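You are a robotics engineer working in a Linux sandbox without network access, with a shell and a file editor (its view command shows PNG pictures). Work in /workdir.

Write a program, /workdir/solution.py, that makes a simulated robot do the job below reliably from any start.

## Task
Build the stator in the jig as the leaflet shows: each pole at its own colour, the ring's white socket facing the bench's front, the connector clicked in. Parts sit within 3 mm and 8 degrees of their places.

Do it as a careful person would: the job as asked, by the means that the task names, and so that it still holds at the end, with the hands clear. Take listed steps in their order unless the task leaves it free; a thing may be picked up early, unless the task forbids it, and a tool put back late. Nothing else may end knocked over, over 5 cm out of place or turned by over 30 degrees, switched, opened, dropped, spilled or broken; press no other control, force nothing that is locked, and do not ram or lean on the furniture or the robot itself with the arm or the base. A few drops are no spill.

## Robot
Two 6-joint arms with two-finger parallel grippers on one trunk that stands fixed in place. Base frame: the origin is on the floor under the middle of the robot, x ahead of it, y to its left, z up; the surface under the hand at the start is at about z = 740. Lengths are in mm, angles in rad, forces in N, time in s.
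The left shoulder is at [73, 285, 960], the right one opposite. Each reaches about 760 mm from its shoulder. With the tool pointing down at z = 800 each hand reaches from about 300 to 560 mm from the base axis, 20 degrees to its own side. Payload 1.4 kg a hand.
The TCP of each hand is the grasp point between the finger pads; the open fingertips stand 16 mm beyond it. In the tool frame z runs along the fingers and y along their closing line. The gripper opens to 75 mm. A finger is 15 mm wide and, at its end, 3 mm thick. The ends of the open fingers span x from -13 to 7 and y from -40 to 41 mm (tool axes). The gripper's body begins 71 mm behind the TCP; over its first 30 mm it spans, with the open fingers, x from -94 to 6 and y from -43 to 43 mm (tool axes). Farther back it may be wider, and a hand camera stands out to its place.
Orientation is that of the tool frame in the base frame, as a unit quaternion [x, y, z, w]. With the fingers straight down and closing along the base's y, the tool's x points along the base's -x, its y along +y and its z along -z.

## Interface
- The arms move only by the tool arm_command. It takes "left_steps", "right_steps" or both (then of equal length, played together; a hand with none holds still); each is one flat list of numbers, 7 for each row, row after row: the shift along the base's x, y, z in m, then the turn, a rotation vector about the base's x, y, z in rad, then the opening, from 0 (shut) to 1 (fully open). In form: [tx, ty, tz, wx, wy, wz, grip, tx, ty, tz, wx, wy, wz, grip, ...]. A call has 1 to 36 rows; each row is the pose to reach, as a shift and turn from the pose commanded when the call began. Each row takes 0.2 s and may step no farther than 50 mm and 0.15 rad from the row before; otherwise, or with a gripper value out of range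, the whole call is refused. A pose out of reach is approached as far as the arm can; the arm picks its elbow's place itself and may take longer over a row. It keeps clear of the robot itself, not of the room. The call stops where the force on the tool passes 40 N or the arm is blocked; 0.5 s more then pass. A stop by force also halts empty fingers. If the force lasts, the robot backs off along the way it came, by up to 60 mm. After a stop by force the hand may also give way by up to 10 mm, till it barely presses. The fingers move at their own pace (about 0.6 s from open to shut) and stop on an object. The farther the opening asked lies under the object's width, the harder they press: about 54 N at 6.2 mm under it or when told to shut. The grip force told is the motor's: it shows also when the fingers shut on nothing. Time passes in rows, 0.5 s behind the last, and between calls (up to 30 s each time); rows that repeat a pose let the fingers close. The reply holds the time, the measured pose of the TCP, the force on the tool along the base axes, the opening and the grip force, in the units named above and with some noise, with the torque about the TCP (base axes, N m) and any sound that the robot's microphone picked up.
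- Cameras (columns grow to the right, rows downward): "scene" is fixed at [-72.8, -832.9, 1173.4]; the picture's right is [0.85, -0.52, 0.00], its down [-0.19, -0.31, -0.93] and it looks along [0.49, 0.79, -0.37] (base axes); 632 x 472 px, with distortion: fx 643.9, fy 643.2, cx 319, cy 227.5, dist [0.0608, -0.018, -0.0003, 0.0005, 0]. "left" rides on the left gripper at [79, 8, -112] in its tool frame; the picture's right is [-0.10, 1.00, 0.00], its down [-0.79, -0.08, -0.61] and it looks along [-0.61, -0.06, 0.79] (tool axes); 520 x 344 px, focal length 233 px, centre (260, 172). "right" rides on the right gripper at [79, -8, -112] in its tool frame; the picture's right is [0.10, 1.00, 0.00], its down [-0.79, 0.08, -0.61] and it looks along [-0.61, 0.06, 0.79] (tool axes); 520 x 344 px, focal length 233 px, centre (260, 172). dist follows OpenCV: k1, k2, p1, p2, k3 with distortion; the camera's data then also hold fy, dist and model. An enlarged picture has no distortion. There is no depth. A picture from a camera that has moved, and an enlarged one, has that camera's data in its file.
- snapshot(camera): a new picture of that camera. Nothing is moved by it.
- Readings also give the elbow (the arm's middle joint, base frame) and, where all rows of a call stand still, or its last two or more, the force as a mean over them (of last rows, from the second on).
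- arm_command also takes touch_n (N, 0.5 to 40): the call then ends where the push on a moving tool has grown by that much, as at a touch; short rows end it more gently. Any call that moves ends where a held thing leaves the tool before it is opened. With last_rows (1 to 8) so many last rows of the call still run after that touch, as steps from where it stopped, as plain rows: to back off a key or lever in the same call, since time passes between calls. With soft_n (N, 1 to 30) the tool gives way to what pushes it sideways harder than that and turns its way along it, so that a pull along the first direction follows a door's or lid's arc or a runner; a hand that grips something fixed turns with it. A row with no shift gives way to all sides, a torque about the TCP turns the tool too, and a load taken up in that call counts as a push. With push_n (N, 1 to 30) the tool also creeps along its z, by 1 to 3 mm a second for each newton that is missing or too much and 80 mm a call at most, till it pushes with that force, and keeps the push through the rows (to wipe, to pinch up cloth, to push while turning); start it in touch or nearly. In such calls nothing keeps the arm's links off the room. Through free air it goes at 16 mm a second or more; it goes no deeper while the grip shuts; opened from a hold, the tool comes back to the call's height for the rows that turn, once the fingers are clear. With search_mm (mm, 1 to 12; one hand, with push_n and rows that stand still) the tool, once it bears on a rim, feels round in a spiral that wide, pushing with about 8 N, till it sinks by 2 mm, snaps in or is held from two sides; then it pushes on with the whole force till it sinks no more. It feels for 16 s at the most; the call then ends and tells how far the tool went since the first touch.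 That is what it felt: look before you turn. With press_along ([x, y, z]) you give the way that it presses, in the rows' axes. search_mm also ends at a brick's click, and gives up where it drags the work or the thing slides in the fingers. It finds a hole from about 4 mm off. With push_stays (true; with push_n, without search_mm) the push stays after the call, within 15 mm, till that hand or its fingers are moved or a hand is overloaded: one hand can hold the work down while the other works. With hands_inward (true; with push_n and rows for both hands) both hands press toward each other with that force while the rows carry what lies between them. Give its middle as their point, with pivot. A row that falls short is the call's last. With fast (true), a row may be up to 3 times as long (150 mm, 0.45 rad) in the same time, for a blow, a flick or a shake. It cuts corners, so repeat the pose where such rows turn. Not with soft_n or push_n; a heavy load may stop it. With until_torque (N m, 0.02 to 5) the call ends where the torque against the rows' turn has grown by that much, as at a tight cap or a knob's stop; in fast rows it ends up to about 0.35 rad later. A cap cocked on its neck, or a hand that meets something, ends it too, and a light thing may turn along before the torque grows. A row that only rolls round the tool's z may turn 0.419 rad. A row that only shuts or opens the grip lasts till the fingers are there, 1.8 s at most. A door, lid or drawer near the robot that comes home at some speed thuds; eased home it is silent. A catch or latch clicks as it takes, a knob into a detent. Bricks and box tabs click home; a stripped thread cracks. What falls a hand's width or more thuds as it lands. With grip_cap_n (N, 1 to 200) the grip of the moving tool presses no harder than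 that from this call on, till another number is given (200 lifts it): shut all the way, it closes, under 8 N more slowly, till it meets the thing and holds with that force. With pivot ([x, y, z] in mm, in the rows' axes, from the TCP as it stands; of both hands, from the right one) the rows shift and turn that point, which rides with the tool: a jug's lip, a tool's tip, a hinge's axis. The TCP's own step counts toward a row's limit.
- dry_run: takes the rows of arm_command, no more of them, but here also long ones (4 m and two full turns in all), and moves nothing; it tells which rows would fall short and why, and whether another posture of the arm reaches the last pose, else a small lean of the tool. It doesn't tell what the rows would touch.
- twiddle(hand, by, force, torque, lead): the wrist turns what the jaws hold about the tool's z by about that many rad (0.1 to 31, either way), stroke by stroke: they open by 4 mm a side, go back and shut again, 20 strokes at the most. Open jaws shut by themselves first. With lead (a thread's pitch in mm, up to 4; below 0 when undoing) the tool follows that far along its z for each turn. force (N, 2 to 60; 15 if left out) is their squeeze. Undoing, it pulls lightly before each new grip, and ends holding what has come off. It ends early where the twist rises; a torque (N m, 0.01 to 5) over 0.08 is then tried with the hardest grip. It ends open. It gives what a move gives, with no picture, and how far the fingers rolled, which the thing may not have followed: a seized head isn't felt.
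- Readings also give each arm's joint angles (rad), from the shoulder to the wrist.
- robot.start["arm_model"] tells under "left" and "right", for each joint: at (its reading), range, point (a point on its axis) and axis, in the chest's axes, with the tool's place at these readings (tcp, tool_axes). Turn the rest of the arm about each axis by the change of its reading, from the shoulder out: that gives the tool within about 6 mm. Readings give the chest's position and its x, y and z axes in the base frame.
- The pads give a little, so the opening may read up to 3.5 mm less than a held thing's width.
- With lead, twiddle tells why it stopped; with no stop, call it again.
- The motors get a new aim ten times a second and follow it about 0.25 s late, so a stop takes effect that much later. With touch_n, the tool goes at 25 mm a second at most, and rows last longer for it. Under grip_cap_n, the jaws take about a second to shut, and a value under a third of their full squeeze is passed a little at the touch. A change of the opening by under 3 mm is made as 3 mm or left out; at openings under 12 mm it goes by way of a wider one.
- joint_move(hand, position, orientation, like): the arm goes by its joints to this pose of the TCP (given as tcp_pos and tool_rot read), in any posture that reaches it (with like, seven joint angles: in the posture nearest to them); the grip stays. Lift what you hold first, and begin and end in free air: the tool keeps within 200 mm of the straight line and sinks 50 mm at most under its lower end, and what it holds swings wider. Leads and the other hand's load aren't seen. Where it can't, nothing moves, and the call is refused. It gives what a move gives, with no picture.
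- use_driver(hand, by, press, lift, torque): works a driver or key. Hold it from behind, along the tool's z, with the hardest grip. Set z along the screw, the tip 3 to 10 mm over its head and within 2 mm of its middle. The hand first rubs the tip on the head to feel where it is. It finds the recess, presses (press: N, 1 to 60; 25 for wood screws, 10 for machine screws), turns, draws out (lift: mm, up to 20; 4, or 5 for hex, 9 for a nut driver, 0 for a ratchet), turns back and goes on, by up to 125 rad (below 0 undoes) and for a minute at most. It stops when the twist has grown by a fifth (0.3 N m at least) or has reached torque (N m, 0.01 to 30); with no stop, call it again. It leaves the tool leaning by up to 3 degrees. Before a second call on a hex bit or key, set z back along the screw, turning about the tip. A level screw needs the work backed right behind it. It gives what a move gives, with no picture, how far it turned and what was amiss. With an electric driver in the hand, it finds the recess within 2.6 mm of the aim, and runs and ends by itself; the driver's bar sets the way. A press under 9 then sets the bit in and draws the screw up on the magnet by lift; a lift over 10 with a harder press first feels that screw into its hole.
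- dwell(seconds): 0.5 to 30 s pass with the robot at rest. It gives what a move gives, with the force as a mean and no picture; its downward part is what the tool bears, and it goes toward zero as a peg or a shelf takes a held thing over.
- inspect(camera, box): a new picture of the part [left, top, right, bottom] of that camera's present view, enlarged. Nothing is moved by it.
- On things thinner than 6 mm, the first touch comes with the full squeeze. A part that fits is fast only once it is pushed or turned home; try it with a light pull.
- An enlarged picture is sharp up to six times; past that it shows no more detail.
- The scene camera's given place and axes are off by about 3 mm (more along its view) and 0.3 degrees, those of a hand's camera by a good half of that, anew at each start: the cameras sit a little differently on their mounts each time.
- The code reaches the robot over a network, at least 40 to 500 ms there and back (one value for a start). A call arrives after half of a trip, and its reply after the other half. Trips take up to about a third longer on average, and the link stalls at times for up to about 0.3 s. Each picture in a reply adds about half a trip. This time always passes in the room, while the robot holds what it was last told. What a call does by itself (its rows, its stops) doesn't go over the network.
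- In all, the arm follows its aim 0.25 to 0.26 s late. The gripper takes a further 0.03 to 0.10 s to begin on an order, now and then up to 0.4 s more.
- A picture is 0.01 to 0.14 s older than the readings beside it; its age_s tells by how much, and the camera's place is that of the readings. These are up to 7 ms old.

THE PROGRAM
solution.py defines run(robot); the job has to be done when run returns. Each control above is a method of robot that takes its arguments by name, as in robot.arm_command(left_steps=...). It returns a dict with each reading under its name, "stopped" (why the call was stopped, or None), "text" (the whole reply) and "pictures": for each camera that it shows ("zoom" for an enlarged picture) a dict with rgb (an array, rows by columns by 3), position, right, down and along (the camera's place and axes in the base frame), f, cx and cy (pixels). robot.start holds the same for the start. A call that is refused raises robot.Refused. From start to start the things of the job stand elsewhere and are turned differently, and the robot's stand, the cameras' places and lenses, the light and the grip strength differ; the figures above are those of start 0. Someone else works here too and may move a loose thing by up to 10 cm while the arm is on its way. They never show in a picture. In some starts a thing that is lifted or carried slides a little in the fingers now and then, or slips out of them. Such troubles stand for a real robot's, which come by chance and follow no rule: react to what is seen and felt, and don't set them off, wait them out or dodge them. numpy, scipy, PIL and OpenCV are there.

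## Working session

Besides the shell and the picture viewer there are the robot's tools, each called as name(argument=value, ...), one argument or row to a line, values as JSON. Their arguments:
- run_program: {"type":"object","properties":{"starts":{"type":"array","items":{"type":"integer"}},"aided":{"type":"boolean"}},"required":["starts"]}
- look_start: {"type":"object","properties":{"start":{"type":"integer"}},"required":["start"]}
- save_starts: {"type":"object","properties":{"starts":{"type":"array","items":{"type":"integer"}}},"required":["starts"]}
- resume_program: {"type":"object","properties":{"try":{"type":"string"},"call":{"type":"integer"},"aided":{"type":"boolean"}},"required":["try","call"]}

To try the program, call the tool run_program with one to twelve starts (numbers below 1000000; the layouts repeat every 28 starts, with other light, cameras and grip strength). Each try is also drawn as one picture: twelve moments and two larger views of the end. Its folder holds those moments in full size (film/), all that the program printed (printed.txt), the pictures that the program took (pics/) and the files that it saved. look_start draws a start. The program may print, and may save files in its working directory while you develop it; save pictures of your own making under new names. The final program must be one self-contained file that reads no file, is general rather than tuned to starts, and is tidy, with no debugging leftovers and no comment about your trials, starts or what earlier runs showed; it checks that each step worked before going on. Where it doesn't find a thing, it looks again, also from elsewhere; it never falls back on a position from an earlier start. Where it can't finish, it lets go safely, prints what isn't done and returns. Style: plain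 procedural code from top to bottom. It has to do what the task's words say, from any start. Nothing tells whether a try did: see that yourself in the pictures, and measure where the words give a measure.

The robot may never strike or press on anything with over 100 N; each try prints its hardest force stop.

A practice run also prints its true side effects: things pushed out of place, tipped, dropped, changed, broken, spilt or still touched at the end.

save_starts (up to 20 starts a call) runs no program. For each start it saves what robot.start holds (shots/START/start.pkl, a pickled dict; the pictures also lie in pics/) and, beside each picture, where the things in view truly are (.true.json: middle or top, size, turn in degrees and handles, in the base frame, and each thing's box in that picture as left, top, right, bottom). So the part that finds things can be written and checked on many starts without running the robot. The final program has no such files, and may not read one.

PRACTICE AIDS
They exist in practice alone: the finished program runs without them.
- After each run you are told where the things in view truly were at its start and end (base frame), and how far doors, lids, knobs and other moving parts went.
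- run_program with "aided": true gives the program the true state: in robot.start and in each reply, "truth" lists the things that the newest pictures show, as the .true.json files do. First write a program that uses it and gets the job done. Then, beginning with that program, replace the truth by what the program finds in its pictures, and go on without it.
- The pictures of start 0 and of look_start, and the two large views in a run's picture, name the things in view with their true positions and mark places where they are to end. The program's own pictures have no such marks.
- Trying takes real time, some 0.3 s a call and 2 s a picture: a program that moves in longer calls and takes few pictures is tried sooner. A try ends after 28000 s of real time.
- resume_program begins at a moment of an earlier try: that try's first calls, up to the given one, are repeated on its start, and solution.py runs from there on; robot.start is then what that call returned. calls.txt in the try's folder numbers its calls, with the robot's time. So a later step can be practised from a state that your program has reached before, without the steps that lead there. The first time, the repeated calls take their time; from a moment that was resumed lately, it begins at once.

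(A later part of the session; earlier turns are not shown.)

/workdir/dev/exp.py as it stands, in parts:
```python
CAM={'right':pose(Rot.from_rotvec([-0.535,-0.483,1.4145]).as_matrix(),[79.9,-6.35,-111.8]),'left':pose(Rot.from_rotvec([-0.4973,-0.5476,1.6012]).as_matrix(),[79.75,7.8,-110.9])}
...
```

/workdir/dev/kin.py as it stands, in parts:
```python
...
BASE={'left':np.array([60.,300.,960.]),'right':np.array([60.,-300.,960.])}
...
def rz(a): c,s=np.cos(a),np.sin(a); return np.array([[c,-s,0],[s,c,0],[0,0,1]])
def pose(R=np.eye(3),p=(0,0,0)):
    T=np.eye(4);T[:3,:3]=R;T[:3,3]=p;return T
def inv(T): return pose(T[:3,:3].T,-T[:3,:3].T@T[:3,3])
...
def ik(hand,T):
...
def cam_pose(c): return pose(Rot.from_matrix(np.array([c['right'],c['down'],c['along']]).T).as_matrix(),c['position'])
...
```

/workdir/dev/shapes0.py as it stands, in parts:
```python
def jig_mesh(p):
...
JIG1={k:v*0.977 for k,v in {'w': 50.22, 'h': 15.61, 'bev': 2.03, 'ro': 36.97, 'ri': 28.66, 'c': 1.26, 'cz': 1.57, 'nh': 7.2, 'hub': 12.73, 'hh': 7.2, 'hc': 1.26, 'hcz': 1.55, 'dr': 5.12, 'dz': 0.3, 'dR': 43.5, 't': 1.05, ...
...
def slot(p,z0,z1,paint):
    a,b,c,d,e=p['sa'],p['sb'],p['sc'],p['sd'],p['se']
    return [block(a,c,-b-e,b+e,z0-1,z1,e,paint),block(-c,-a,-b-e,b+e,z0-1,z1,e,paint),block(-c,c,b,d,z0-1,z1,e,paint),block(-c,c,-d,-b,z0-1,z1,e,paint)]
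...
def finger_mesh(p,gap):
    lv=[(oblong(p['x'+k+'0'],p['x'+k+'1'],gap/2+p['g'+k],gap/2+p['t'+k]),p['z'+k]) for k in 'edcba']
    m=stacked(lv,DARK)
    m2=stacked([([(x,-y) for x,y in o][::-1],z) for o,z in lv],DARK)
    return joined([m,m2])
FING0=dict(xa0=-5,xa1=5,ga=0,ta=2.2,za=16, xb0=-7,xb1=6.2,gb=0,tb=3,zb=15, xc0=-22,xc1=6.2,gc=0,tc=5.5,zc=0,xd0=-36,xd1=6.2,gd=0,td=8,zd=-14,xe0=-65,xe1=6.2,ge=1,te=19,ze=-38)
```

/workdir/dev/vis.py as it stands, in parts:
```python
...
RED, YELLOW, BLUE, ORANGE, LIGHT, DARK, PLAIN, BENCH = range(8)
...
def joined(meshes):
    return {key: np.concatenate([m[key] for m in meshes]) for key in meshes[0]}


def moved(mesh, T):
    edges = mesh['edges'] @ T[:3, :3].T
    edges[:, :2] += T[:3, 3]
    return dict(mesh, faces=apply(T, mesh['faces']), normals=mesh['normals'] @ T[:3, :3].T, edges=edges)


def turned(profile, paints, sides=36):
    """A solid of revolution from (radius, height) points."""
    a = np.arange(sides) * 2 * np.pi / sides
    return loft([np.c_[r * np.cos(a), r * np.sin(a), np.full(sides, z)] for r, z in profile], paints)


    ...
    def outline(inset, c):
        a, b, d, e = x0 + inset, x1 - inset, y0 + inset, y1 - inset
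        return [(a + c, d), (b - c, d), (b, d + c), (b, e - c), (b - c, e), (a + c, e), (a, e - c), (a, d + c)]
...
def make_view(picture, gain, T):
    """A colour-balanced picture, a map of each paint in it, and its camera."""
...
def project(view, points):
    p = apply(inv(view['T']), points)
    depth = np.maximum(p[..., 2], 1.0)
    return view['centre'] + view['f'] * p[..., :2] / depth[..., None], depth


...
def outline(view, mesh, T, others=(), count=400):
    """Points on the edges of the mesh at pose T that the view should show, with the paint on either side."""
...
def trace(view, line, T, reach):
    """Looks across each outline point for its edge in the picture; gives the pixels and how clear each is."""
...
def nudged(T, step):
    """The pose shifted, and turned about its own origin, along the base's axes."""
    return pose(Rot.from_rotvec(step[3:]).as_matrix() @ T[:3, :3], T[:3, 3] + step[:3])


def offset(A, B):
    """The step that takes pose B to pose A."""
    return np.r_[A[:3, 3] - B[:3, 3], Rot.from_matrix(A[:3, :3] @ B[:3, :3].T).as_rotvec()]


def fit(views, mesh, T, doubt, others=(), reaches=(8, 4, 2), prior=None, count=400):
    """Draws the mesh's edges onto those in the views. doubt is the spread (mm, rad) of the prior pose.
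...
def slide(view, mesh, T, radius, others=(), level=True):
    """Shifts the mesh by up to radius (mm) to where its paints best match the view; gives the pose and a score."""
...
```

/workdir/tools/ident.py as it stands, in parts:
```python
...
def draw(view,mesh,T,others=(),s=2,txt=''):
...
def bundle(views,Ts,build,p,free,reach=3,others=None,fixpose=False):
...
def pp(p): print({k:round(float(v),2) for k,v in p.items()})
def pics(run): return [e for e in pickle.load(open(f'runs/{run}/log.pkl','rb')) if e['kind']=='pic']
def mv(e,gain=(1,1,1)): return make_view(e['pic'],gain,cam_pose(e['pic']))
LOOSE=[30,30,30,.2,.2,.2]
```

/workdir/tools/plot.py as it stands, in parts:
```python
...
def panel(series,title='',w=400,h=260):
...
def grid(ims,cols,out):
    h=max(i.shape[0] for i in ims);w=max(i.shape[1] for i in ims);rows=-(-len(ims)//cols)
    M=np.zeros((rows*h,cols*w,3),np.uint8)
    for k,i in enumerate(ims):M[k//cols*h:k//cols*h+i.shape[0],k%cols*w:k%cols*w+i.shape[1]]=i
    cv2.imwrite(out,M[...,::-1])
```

run_program(
  starts=[84,112],
)

```text
start 84: the program ran to its end; ended at 402 s after 409 calls; force stops 0; side effects: none; picture: runs/008_start84/film.png
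truly, at the start (base frame, mm): red wound pole middle [336.0, -44.0, 753.0], turned -153.0 degrees; yellow wound pole middle [537.0, -32.0, 753.0], turned -158.0 degrees; blue wound pole middle [392.0, -54.0, 753.0], turned 45.0 degrees; red wound pole middle [424.0, -6.0, 753.0], turned -121.0 degrees; yellow wound pole middle [495.0, -33.0, 753.0], turned -24.0 degrees; blue wound pole middle [267.0, -2.0, 753.0], turned -157.0 degrees; red wound pole middle [511.0, 107.0, 753.0], turned 165.0 degrees; yellow wound pole middle [307.0, 7.0, 753.0], turned 156.0 degrees; blue wound pole middle [355.0, 59.0, 753.0], turned -150.0 degrees; stator shell middle [268.0, -348.0, 751.0], turned 92.0 degrees; bus ring middle [422.0, -430.0, 749.0], turned -69.0 degrees; rotor can middle [525.0, -169.0, 759.0], turned 154.0 degrees; phase connector middle [439.0, -352.0, 744.0], turned -173.0 degrees
truly, at the end (base frame, mm): red wound pole middle [336.0, -44.0, 753.0], turned -153.0 degrees; yellow wound pole middle [537.0, -32.0, 753.0], turned -158.0 degrees; red wound pole middle [424.0, -6.0, 753.0], turned -121.0 degrees; yellow wound pole middle [495.0, -33.0, 753.0], turned -24.0 degrees; blue wound pole middle [267.0, -2.0, 753.0], turned -157.0 degrees; red wound pole middle [511.0, 107.0, 753.0], turned 165.0 degrees; yellow wound pole middle [307.0, 7.0, 753.0], turned 156.0 degrees; blue wound pole middle [355.0, 59.0, 753.0], turned -150.0 degrees; stator shell middle [268.0, -348.0, 751.0], turned 92.0 degrees; bus ring middle [422.0, -430.0, 749.0], turned -69.0 degrees; rotor can middle [525.0, -169.0, 759.0], turned 154.0 degrees; phase connector middle [439.0, -352.0, 744.0], turned -173.0 degrees; nine-pole stator leaflet middle [726.0, -166.0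, 873.0], turned -100.0 degrees

start 112: the program ran to its end; ended at 620 s after 409 calls; force stops 0; side effects: none; picture: runs/008_start112/film.png
truly, at the start (base frame, mm): red wound pole middle [336.0, -44.0, 753.0], turned -153.0 degrees; yellow wound pole middle [537.0, -32.0, 753.0], turned -158.0 degrees; blue wound pole middle [392.0, -54.0, 753.0], turned 45.0 degrees; red wound pole middle [424.0, -6.0, 753.0], turned -121.0 degrees; yellow wound pole middle [495.0, -33.0, 753.0], turned -24.0 degrees; blue wound pole middle [267.0, -2.0, 753.0], turned -157.0 degrees; red wound pole middle [511.0, 107.0, 753.0], turned 165.0 degrees; yellow wound pole middle [307.0, 7.0, 753.0], turned 156.0 degrees; blue wound pole middle [355.0, 59.0, 753.0], turned -150.0 degrees; stator shell middle [268.0, -348.0, 751.0], turned 92.0 degrees; bus ring middle [422.0, -430.0, 749.0], turned -69.0 degrees; rotor can middle [525.0, -169.0, 759.0], turned 154.0 degrees; phase connector middle [439.0, -352.0, 744.0], turned -173.0 degrees; nine-pole stator leaflet middle [726.0, -166.0, 873.0], turned -100.0 degrees
truly, at the end (base frame, mm): red wound pole middle [336.0, -44.0, 753.0], turned -153.0 degrees; yellow wound pole middle [537.0, -32.0, 753.0], turned -158.0 degrees; blue wound pole middle [392.0, -54.0, 753.0], turned 45.0 degrees; red wound pole middle [424.0, -6.0, 753.0], turned -121.0 degrees; yellow wound pole middle [495.0, -33.0, 753.0], turned -24.0 degrees; blue wound pole middle [267.0, -2.0, 753.0], turned -157.0 degrees; red wound pole middle [511.0, 107.0, 753.0], turned 165.0 degrees; yellow wound pole middle [307.0, 7.0, 753.0], turned 156.0 degrees; blue wound pole middle [355.0, 59.0, 753.0], turned -150.0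 degrees; stator shell middle [268.0, -348.0, 751.0], turned 92.0 degrees; bus ring middle [422.0, -430.0, 749.0], turned -69.0 degrees; rotor can middle [525.0, -169.0, 759.0], turned 154.0 degrees; phase connector middle [439.0, -352.0, 744.0], turned -173.0 degrees; nine-pole stator leaflet middle [726.0, -166.0, 873.0], turned -100.0 degrees
```

```bash
cd /workdir; cat > tmp/t.py <<'E'
exec(open('tools/ident.py').read()); exec(open('dev/exp.py').read())
M=jig_mesh(JIG1); D={}
for run in ('008_start84','008_start112'):
    last=None
    for e in pics(run):
        if e['tag'] in('finger','can'): continue
        v=mv(e)
        T,s=slide(v,M,pose(np.eye(3),[447,-136,754]),30)
        T,q=fit([v],M,T,LOOSE,reaches=(10,4,2))
        q=ik('right',pose(np.eye(3),[440,-142,755])@inv(T)@v['T']@inv(CAM['right']))
        if last is not None: D.setdefault(e['tag'],{}).setdefault(run,[]).append((e['s'],q-last))
        last=q
pickle.dump(D,open('tmp/pulse.pkl','wb'))
ims=[]
for tag in D:
    for j in range(6):
        A=[np.array(d)*1e3 for d in D[tag].values()]
        if A[0][0,0,j]: ims.append(panel([(a[:,0,j],a[:,1,j],'.') for a in A],f'{tag} j{j+1}',320,260))
    print(tag,np.concatenate(A)[:,1].std(0))
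grid(ims,6,'tmp/a.png')
E
time python3 tmp/t.py
```

```text
w1 [ 0.4   0.54  0.84 14.29 12.27 11.89]
w2 [ 0.2   0.59  1.03 11.93 11.08 10.97]
w5 [ 0.3   0.62  1.11 13.79  9.52 11.08]
b1 [10.68  6.2   1.18  1.12  0.73  0.61]
b2 [12.7  10.84  1.41  1.17  0.75  0.53]
b5 [11.16  8.65  1.38  1.32  0.71  0.58]
e1 [ 0.3   0.62 10.07  1.26  0.59  0.47]
e2 [ 0.37  0.71 12.79  1.63  0.7   0.52]
real	0m42.447s
user	0m41.984s
sys	0m0.548s
```

View /workdir/tmp/a.png

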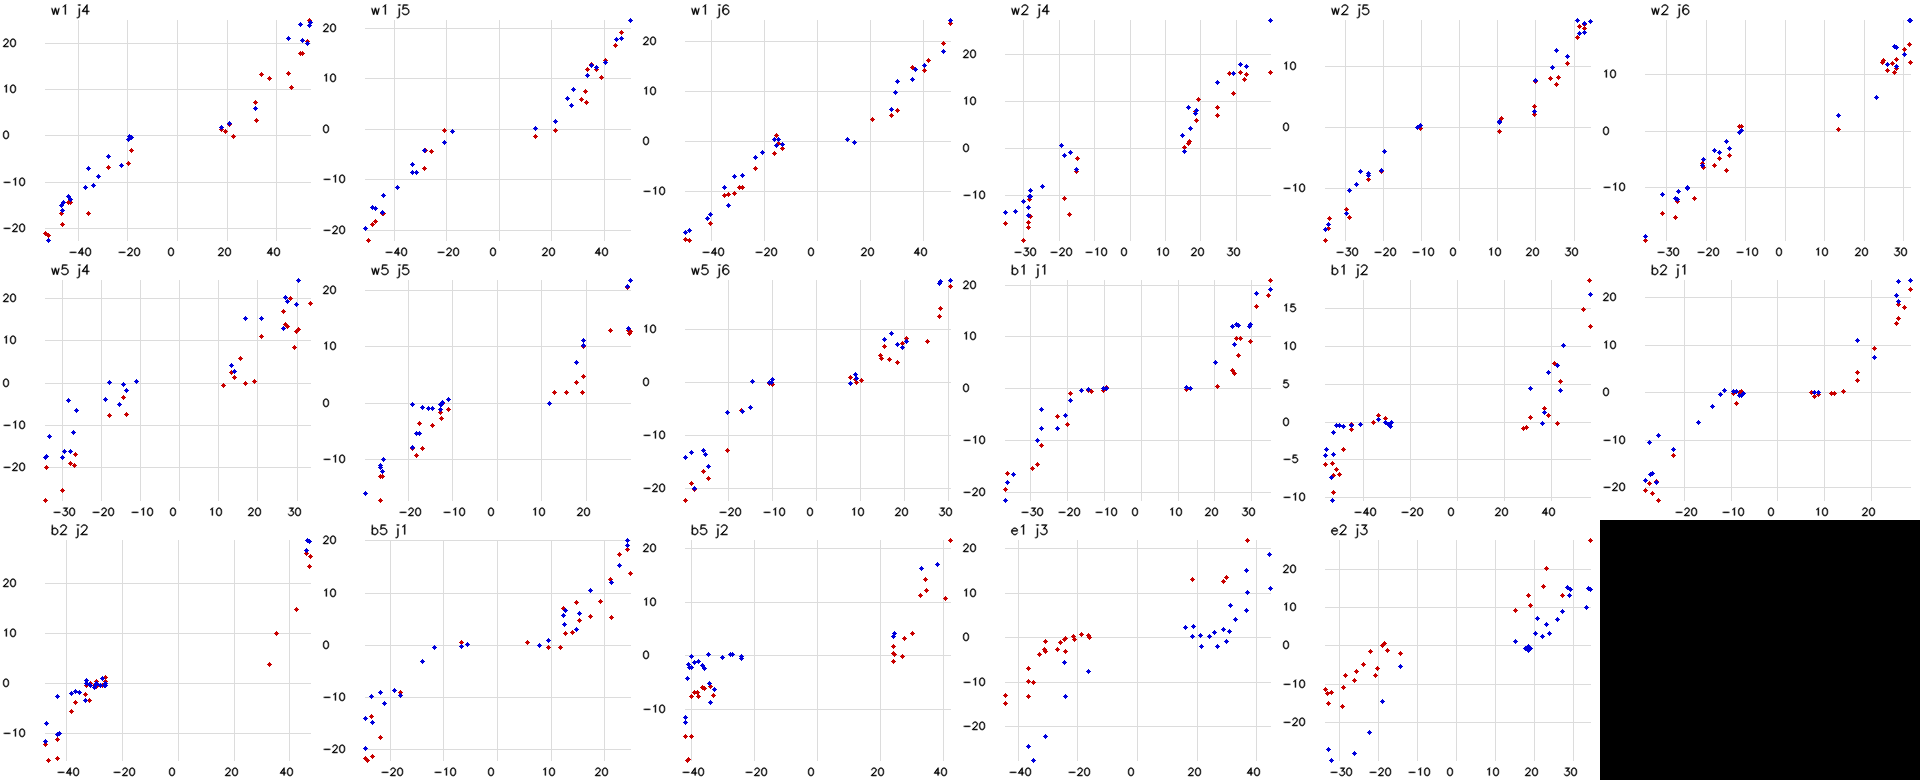

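```bash
cd /workdir; cat >> dev/shapes0.py <<'E'
def can_mesh(p):
    return turned([(0,0),(p['r']-p['c'],0),(p['r'],p['cz']),(p['r'],p['f0']),(p['fr'],p['f0']),(p['fr'],p['f1']),(p['r'],p['f1']),(p['r'],p['h']),(p['ri']+p['ic'],p['h']),(p['ri'],p['h']-p['iz']),(p['ri'],p['b']),(0,p['b'])],[PLAIN]*5+[LIGHT,PLAIN,LIGHT,PLAIN,PLAIN,LIGHT],36)
CAN0=dict(r=12.5,c=1.5,cz=2,f0=26,f1=28,fr=15.5,h=38,ri=10.3,ic=.7,iz=.7,b=2)
def ring_mesh(p):
    h=p['h']; w=p['w']
    pr=[(p['ri'],0),(p['ro']-p['bc'],0),(p['ro'],p['bz']),(p['ro'],h)]
    for k in ('t3','t2','t1'): pr+=[(p[k]+w,h+p['tz']),(p[k]-w,h+p['tz'])]
    pr+=[(p['ri']+p['c'],h),(p['ri'],h-p['cz']),(p['ri'],p['iz']),(p['ri']+.1,p['iz'])]
    return joined([turned(pr,[DARK]*3+[DARK,ORANGE]*3+[DARK]*4,40)]+[moved(m,pose(np.eye(3),[-p['sx'],0,0])) for m in slot(p,h,p['sh'],LIGHT)])
RING0=dict(ri=12.9,ro=27.5,h=12,w=.67,t1=19.13,t2=22.13,t3=25.14,tz=.1,c=1.46,cz=2,sx=21.85,sh=18,sa=2.36,sb=6.36,sc=4.63,sd=8.65,se=.4,bc=1,bz=1,iz=0)
E
cat > tmp/t.py <<'E'
exec(open('tools/ident.py').read()); exec(open('dev/exp.py').read())
import json
L=pics('005_start0'); L8=pics('008_start84'); L9=pics('008_start112'); ims=[]
def do(tag,build,p,T0,fixed,show,V=None,fp=False):
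    V=V or [mv(e) for e in L if e['tag']==tag]; Ts=[]
    for v in V:
        M=build(p); T,s=slide(v,M,T0 if v['f']>2000 else nudged(T0,[0,0,2,0.005,-0.02,-0.015]),22)
        T,q=fit([v],M,T,[30,30,2 if v['f']<2000 else .01,.02,.02,.3],reaches=(5,4,2)); Ts+=[T]
    for reach in (5,4,3,2,2):
        p,Ts,r=bundle(V,Ts,lambda q,i:build(q),p,[k for k in p if k not in fixed],reach,fixpose=fp)
    print(tag,r); pp(p)
    for T in Ts: print('  ',T[:3,3],np.degrees(offset(T,T0)[3:]))
    for i in show: ims.append(draw(V[i],build(p),Ts[i],s=1.3)[:450,100:600] if V[i]['f']<2000 else draw(V[i],build(p),Ts[i],s=1.8)[200:650,320:820])
do('ring',ring_mesh,RING0,pose(rz(np.radians(21)),[422,-430,740]),['ro','se','h'],[4])
do('can',can_mesh,CAN0,pose(np.eye(3),[525,-169,740]),['h','fr'],[1,2,5],[mv(L[5])]+[mv(e) for e in L8 if e['tag']=='can'])
for LL in (L8,L9):
  for h in BASE:
    E=[e for e in LL if e['tag']=='finger' and e['hand']==h]
    V=[make_view(e['pic'],(1,1,1),CAM[h]) for e in E]; gaps=[e['r'][h+'_finger_gap'] for e in E]
    if LL is L8 and h=='left': FV=[]
    FV+=[(v,g) for v,g in zip(V,gaps)]
p=dict(FING0); offs=np.zeros((4,3)); free=['xa1','ga','ta','gb','tb','zb','xc1','gc','tc','xd1','gd','td','te','ge']
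for k in range(4): offs[k]=slide(FV[3*k+2][0],finger_mesh(p,FV[3*k+2][1]),np.eye(4),6,level=False)[0][:3,3]
for reach in (20,12,8,4,3):
    D=[]
    for i,(v,g) in enumerate(FV):
        T=pose(np.eye(3),offs[i//3]); l=outline(v,finger_mesh(p,g),T); D.append((l,*trace(v,l,T,reach)))
    x0=np.r_[[p[k] for k in free],offs.ravel()]
    def res(x):
        q=dict(p,**dict(zip(free,x))); o=x[len(free):].reshape(4,3); out=[(x-x0)*.3]
        for i,((v,g),(l,px,cl)) in enumerate(zip(FV,D)):
            E=finger_mesh(q,g)['edges']; P=E[l['edge'],0]+l['part'][:,None]*(E[l['edge'],1]-E[l['edge'],0])
            out.append(((px-project(v,P+o[i//3])[0])*l['across']).sum(1)*np.sqrt(cl))
        return np.concatenate(out)
    x=least_squares(res,x0,loss='cauchy',f_scale=.15*reach,max_nfev=20).x; p=dict(p,**dict(zip(free,x))); offs=x[len(free):].reshape(4,3)
pp(p); print(offs,[g for v,g in FV])
for i in (3,4,5,8): ims.append(draw(FV[i][0],finger_mesh(p,FV[i][1]),pose(np.eye(3),offs[i//3]),s=1.3)[:450,100:600])
grid(ims,4,'tmp/a.png')
for s in (5,8,10):
  for c in ('scene','left','right'):
    for t in json.load(open(f'shots/{s}/pics/000_{c}.true.json'))['things']:
        if 'leaf' in t['name']: print(s,t)
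def ray(s,u,v):
    c=pickle.load(open(f'shots/{s}/start.pkl','rb'))['pictures']['scene']
    x=cv2.undistortPoints(np.array([[[u,v]]],float),np.array([[c['f'],0,c['cx']],[0,c['fy'],c['cy']],[0,0,1]]),np.array(c['dist'],float))[0,0]
    return c['position'],cam_pose(c)[:3,:3]@np.r_[x,1]
def tri(*obs):
    A=0;b=0
    for o in obs:
        p,d=ray(*o); d/=np.linalg.norm(d); M=np.eye(3)-np.outer(d,d); A=A+M;b=b+M@p
    return np.linalg.solve(A,b)
print('stand corner',tri((0,309,377),(1,228,309),(10,442,103)),tri((0,309,432),(1,230,353)))
def lev(s,u,v): p,d=ray(s,u,v); return p+d*(740-p[2])/d[2]
print('leaflet',lev(2,256,149),lev(2,490,122),lev(2,432,205),lev(10,185,194),lev(10,277,94),lev(10,275,192),lev(7,135,301),lev(7,304,158),lev(7,326,272))
E
time python3 tmp/t.py
```

```text
ring 0.08423007648037571
{'ri': 13.16, 'ro': 27.5, 'h': 12.0, 'w': 0.66, 't1': 19.09, 't2': 22.09, 't3': 25.09, 'tz': 0.21, 'c': 1.02, 'cz': 1.0, 'sx': 21.82, 'sh': 18.03, 'sa': 2.35, 'sb': 6.35, 'sc': 4.62, 'sd': 8.62, 'se': 0.4, 'bc': 1.09, 'bz': 1.12, 'iz': 0.03}
   [ 423.84 -429.22  737.86] [-0.2   0.05  0.26]
   [ 422.24 -428.93  740.18] [-0.29 -1.16 -0.64]
   [ 422.09 -432.32  743.28] [-0.03 -1.39 -0.91]
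   [ 420.04 -432.76  740.9 ] [-0.47 -1.09 -0.59]
   [ 421.59 -435.81  742.6 ] [-0.64 -1.21 -0.71]
   [ 424.52 -432.67  739.96] [-0.72 -1.21 -1.16]
   [ 426.45 -434.81  741.3 ] [-0.96 -1.33 -1.14]
can 0.07465126733749491
{'r': 12.49, 'c': 0.39, 'cz': 1.64, 'f0': 26.14, 'f1': 28.1, 'fr': 15.5, 'h': 38.0, 'ri': 11.4, 'ic': -0.21, 'iz': 0.15, 'b': 2.04}
   [ 520.06 -174.44  740.63] [-0.11 -0.07 -6.34]
   [ 524.65 -166.53  746.69] [ 0.89 -1.92  2.31]
   [ 523.44 -165.24  744.06] [ 0.65 -1.41  2.65]
   [ 524.74 -167.22  745.84] [ 0.76 -1.57  2.5 ]
   [ 529.83 -166.25  739.56] [ 2.88 -1.36  2.1 ]
   [ 530.06 -167.54  745.53] [ 0.14 -1.53  2.16]
   [ 528.62 -169.5   745.47] [ 0.19 -0.88  2.42]
{'xa0': -5.0, 'xa1': 3.15, 'ga': 0.83, 'ta': 2.2, 'za': 16.0, 'xb0': -7.0, 'xb1': 6.2, 'gb': 0.04, 'tb': 2.51, 'zb': 12.17, 'xc0': -22.0, 'xc1': 5.13, 'gc': 0.74, 'tc': 5.41, 'zc': 0.0, 'xd0': -36.0, 'xd1': 5.58, 'gd': 4.5, 'td': 7.66, 'zd': -14.0, 'xe0': -65.0, 'xe1': 6.2, 'ge': 1.0, 'te': 17.02, 'ze': -38.0}
[[ 0.8  -0.78  1.51]
 [ 1.56  2.05  0.32]
 [ 0.84  1.07  4.44]
 [ 0.95  0.72  2.46]] [75.0, 75.0, 22.7, 75.0, 75.0, 22.0, 75.0, 75.0, 22.7, 75.0, 75.0, 22.4]
5 {'name': 'nine-pole stator leaflet', 'centre': [711.0, -175.0, 873.0], 'size': [420.0, 193.0, 265.0], 'yaw': -87.0, 'tilt': 0, 'foot_top_z': [740.0, 1005.0], 'box': [136, 57, 298, 252]}
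5 {'name': 'nine-pole stator leaflet', 'centre': [711.0, -175.0, 873.0], 'size': [420.0, 193.0, 265.0], 'yaw': -87.0, 'tilt': 0, 'foot_top_z': [740.0, 1005.0], 'box': [0, 223, 116, 344]}
5 {'name': 'nine-pole stator leaflet', 'centre': [711.0, -175.0, 873.0], 'size': [420.0, 193.0, 265.0], 'yaw': -87.0, 'tilt': 0, 'foot_top_z': [740.0, 1005.0], 'box': [187, 209, 402, 344]}
8 {'name': 'nine-pole stator leaflet', 'centre': [704.0, -33.0, 873.0], 'size': [420.0, 193.0, 265.0], 'yaw': -107.0, 'tilt': 0, 'foot_top_z': [740.0, 1005.0], 'box': [90, -20, 372, 164]}
8 {'name': 'nine-pole stator leaflet', 'centre': [704.0, -33.0, 873.0], 'size': [420.0, 193.0, 265.0], 'yaw': -107.0, 'tilt': 0, 'foot_top_z': [740.0, 1005.0], 'box': [0, 228, 165, 344]}
8 {'name': 'nine-pole stator leaflet', 'centre': [704.0, -33.0, 873.0], 'size': [420.0, 193.0, 265.0], 'yaw': -107.0, 'tilt': 0, 'foot_top_z': [740.0, 1005.0], 'box': [186, 195, 385, 344]}
10 {'name': 'nine-pole stator leaflet', 'centre': [751.0, -278.0, 873.0], 'size': [420.0, 193.0, 265.0], 'yaw': -102.0, 'tilt': 0, 'foot_top_z': [740.0, 1005.0], 'box': [90, -14, 277, 195]}
10 {'name': 'nine-pole stator leaflet', 'centre': [751.0, -278.0, 873.0], 'size': [420.0, 193.0, 265.0], 'yaw': -102.0, 'tilt': 0, 'foot_top_z': [740.0, 1005.0], 'box': [0, 257, 130, 344]}
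10 {'name': 'nine-pole stator leaflet', 'centre': [751.0, -278.0, 873.0], 'size': [420.0, 193.0, 265.0], 'yaw': -102.0, 'tilt': 0, 'foot_top_z': [740.0, 1005.0], 'box': [191, 221, 390, 344]}
stand corner [ 161.91 -440.01  860.52] [ 162.   -433.52  796.55]
leaflet [592.47 268.33 740.  ] [ 668.76 -149.88  740.  ] [500.68 -44.56 740.  ] [707.96 -67.49 740.  ] [ 627.28 -484.89  740.  ] [ 501.18 -142.16  740.  ] [711.95 227.99 740.  ] [ 674.87 -186.98  740.  ] [490.84   5.17 740.  ]
real	0m15.303s
user	0m14.546s
sys	0m0.664s
```

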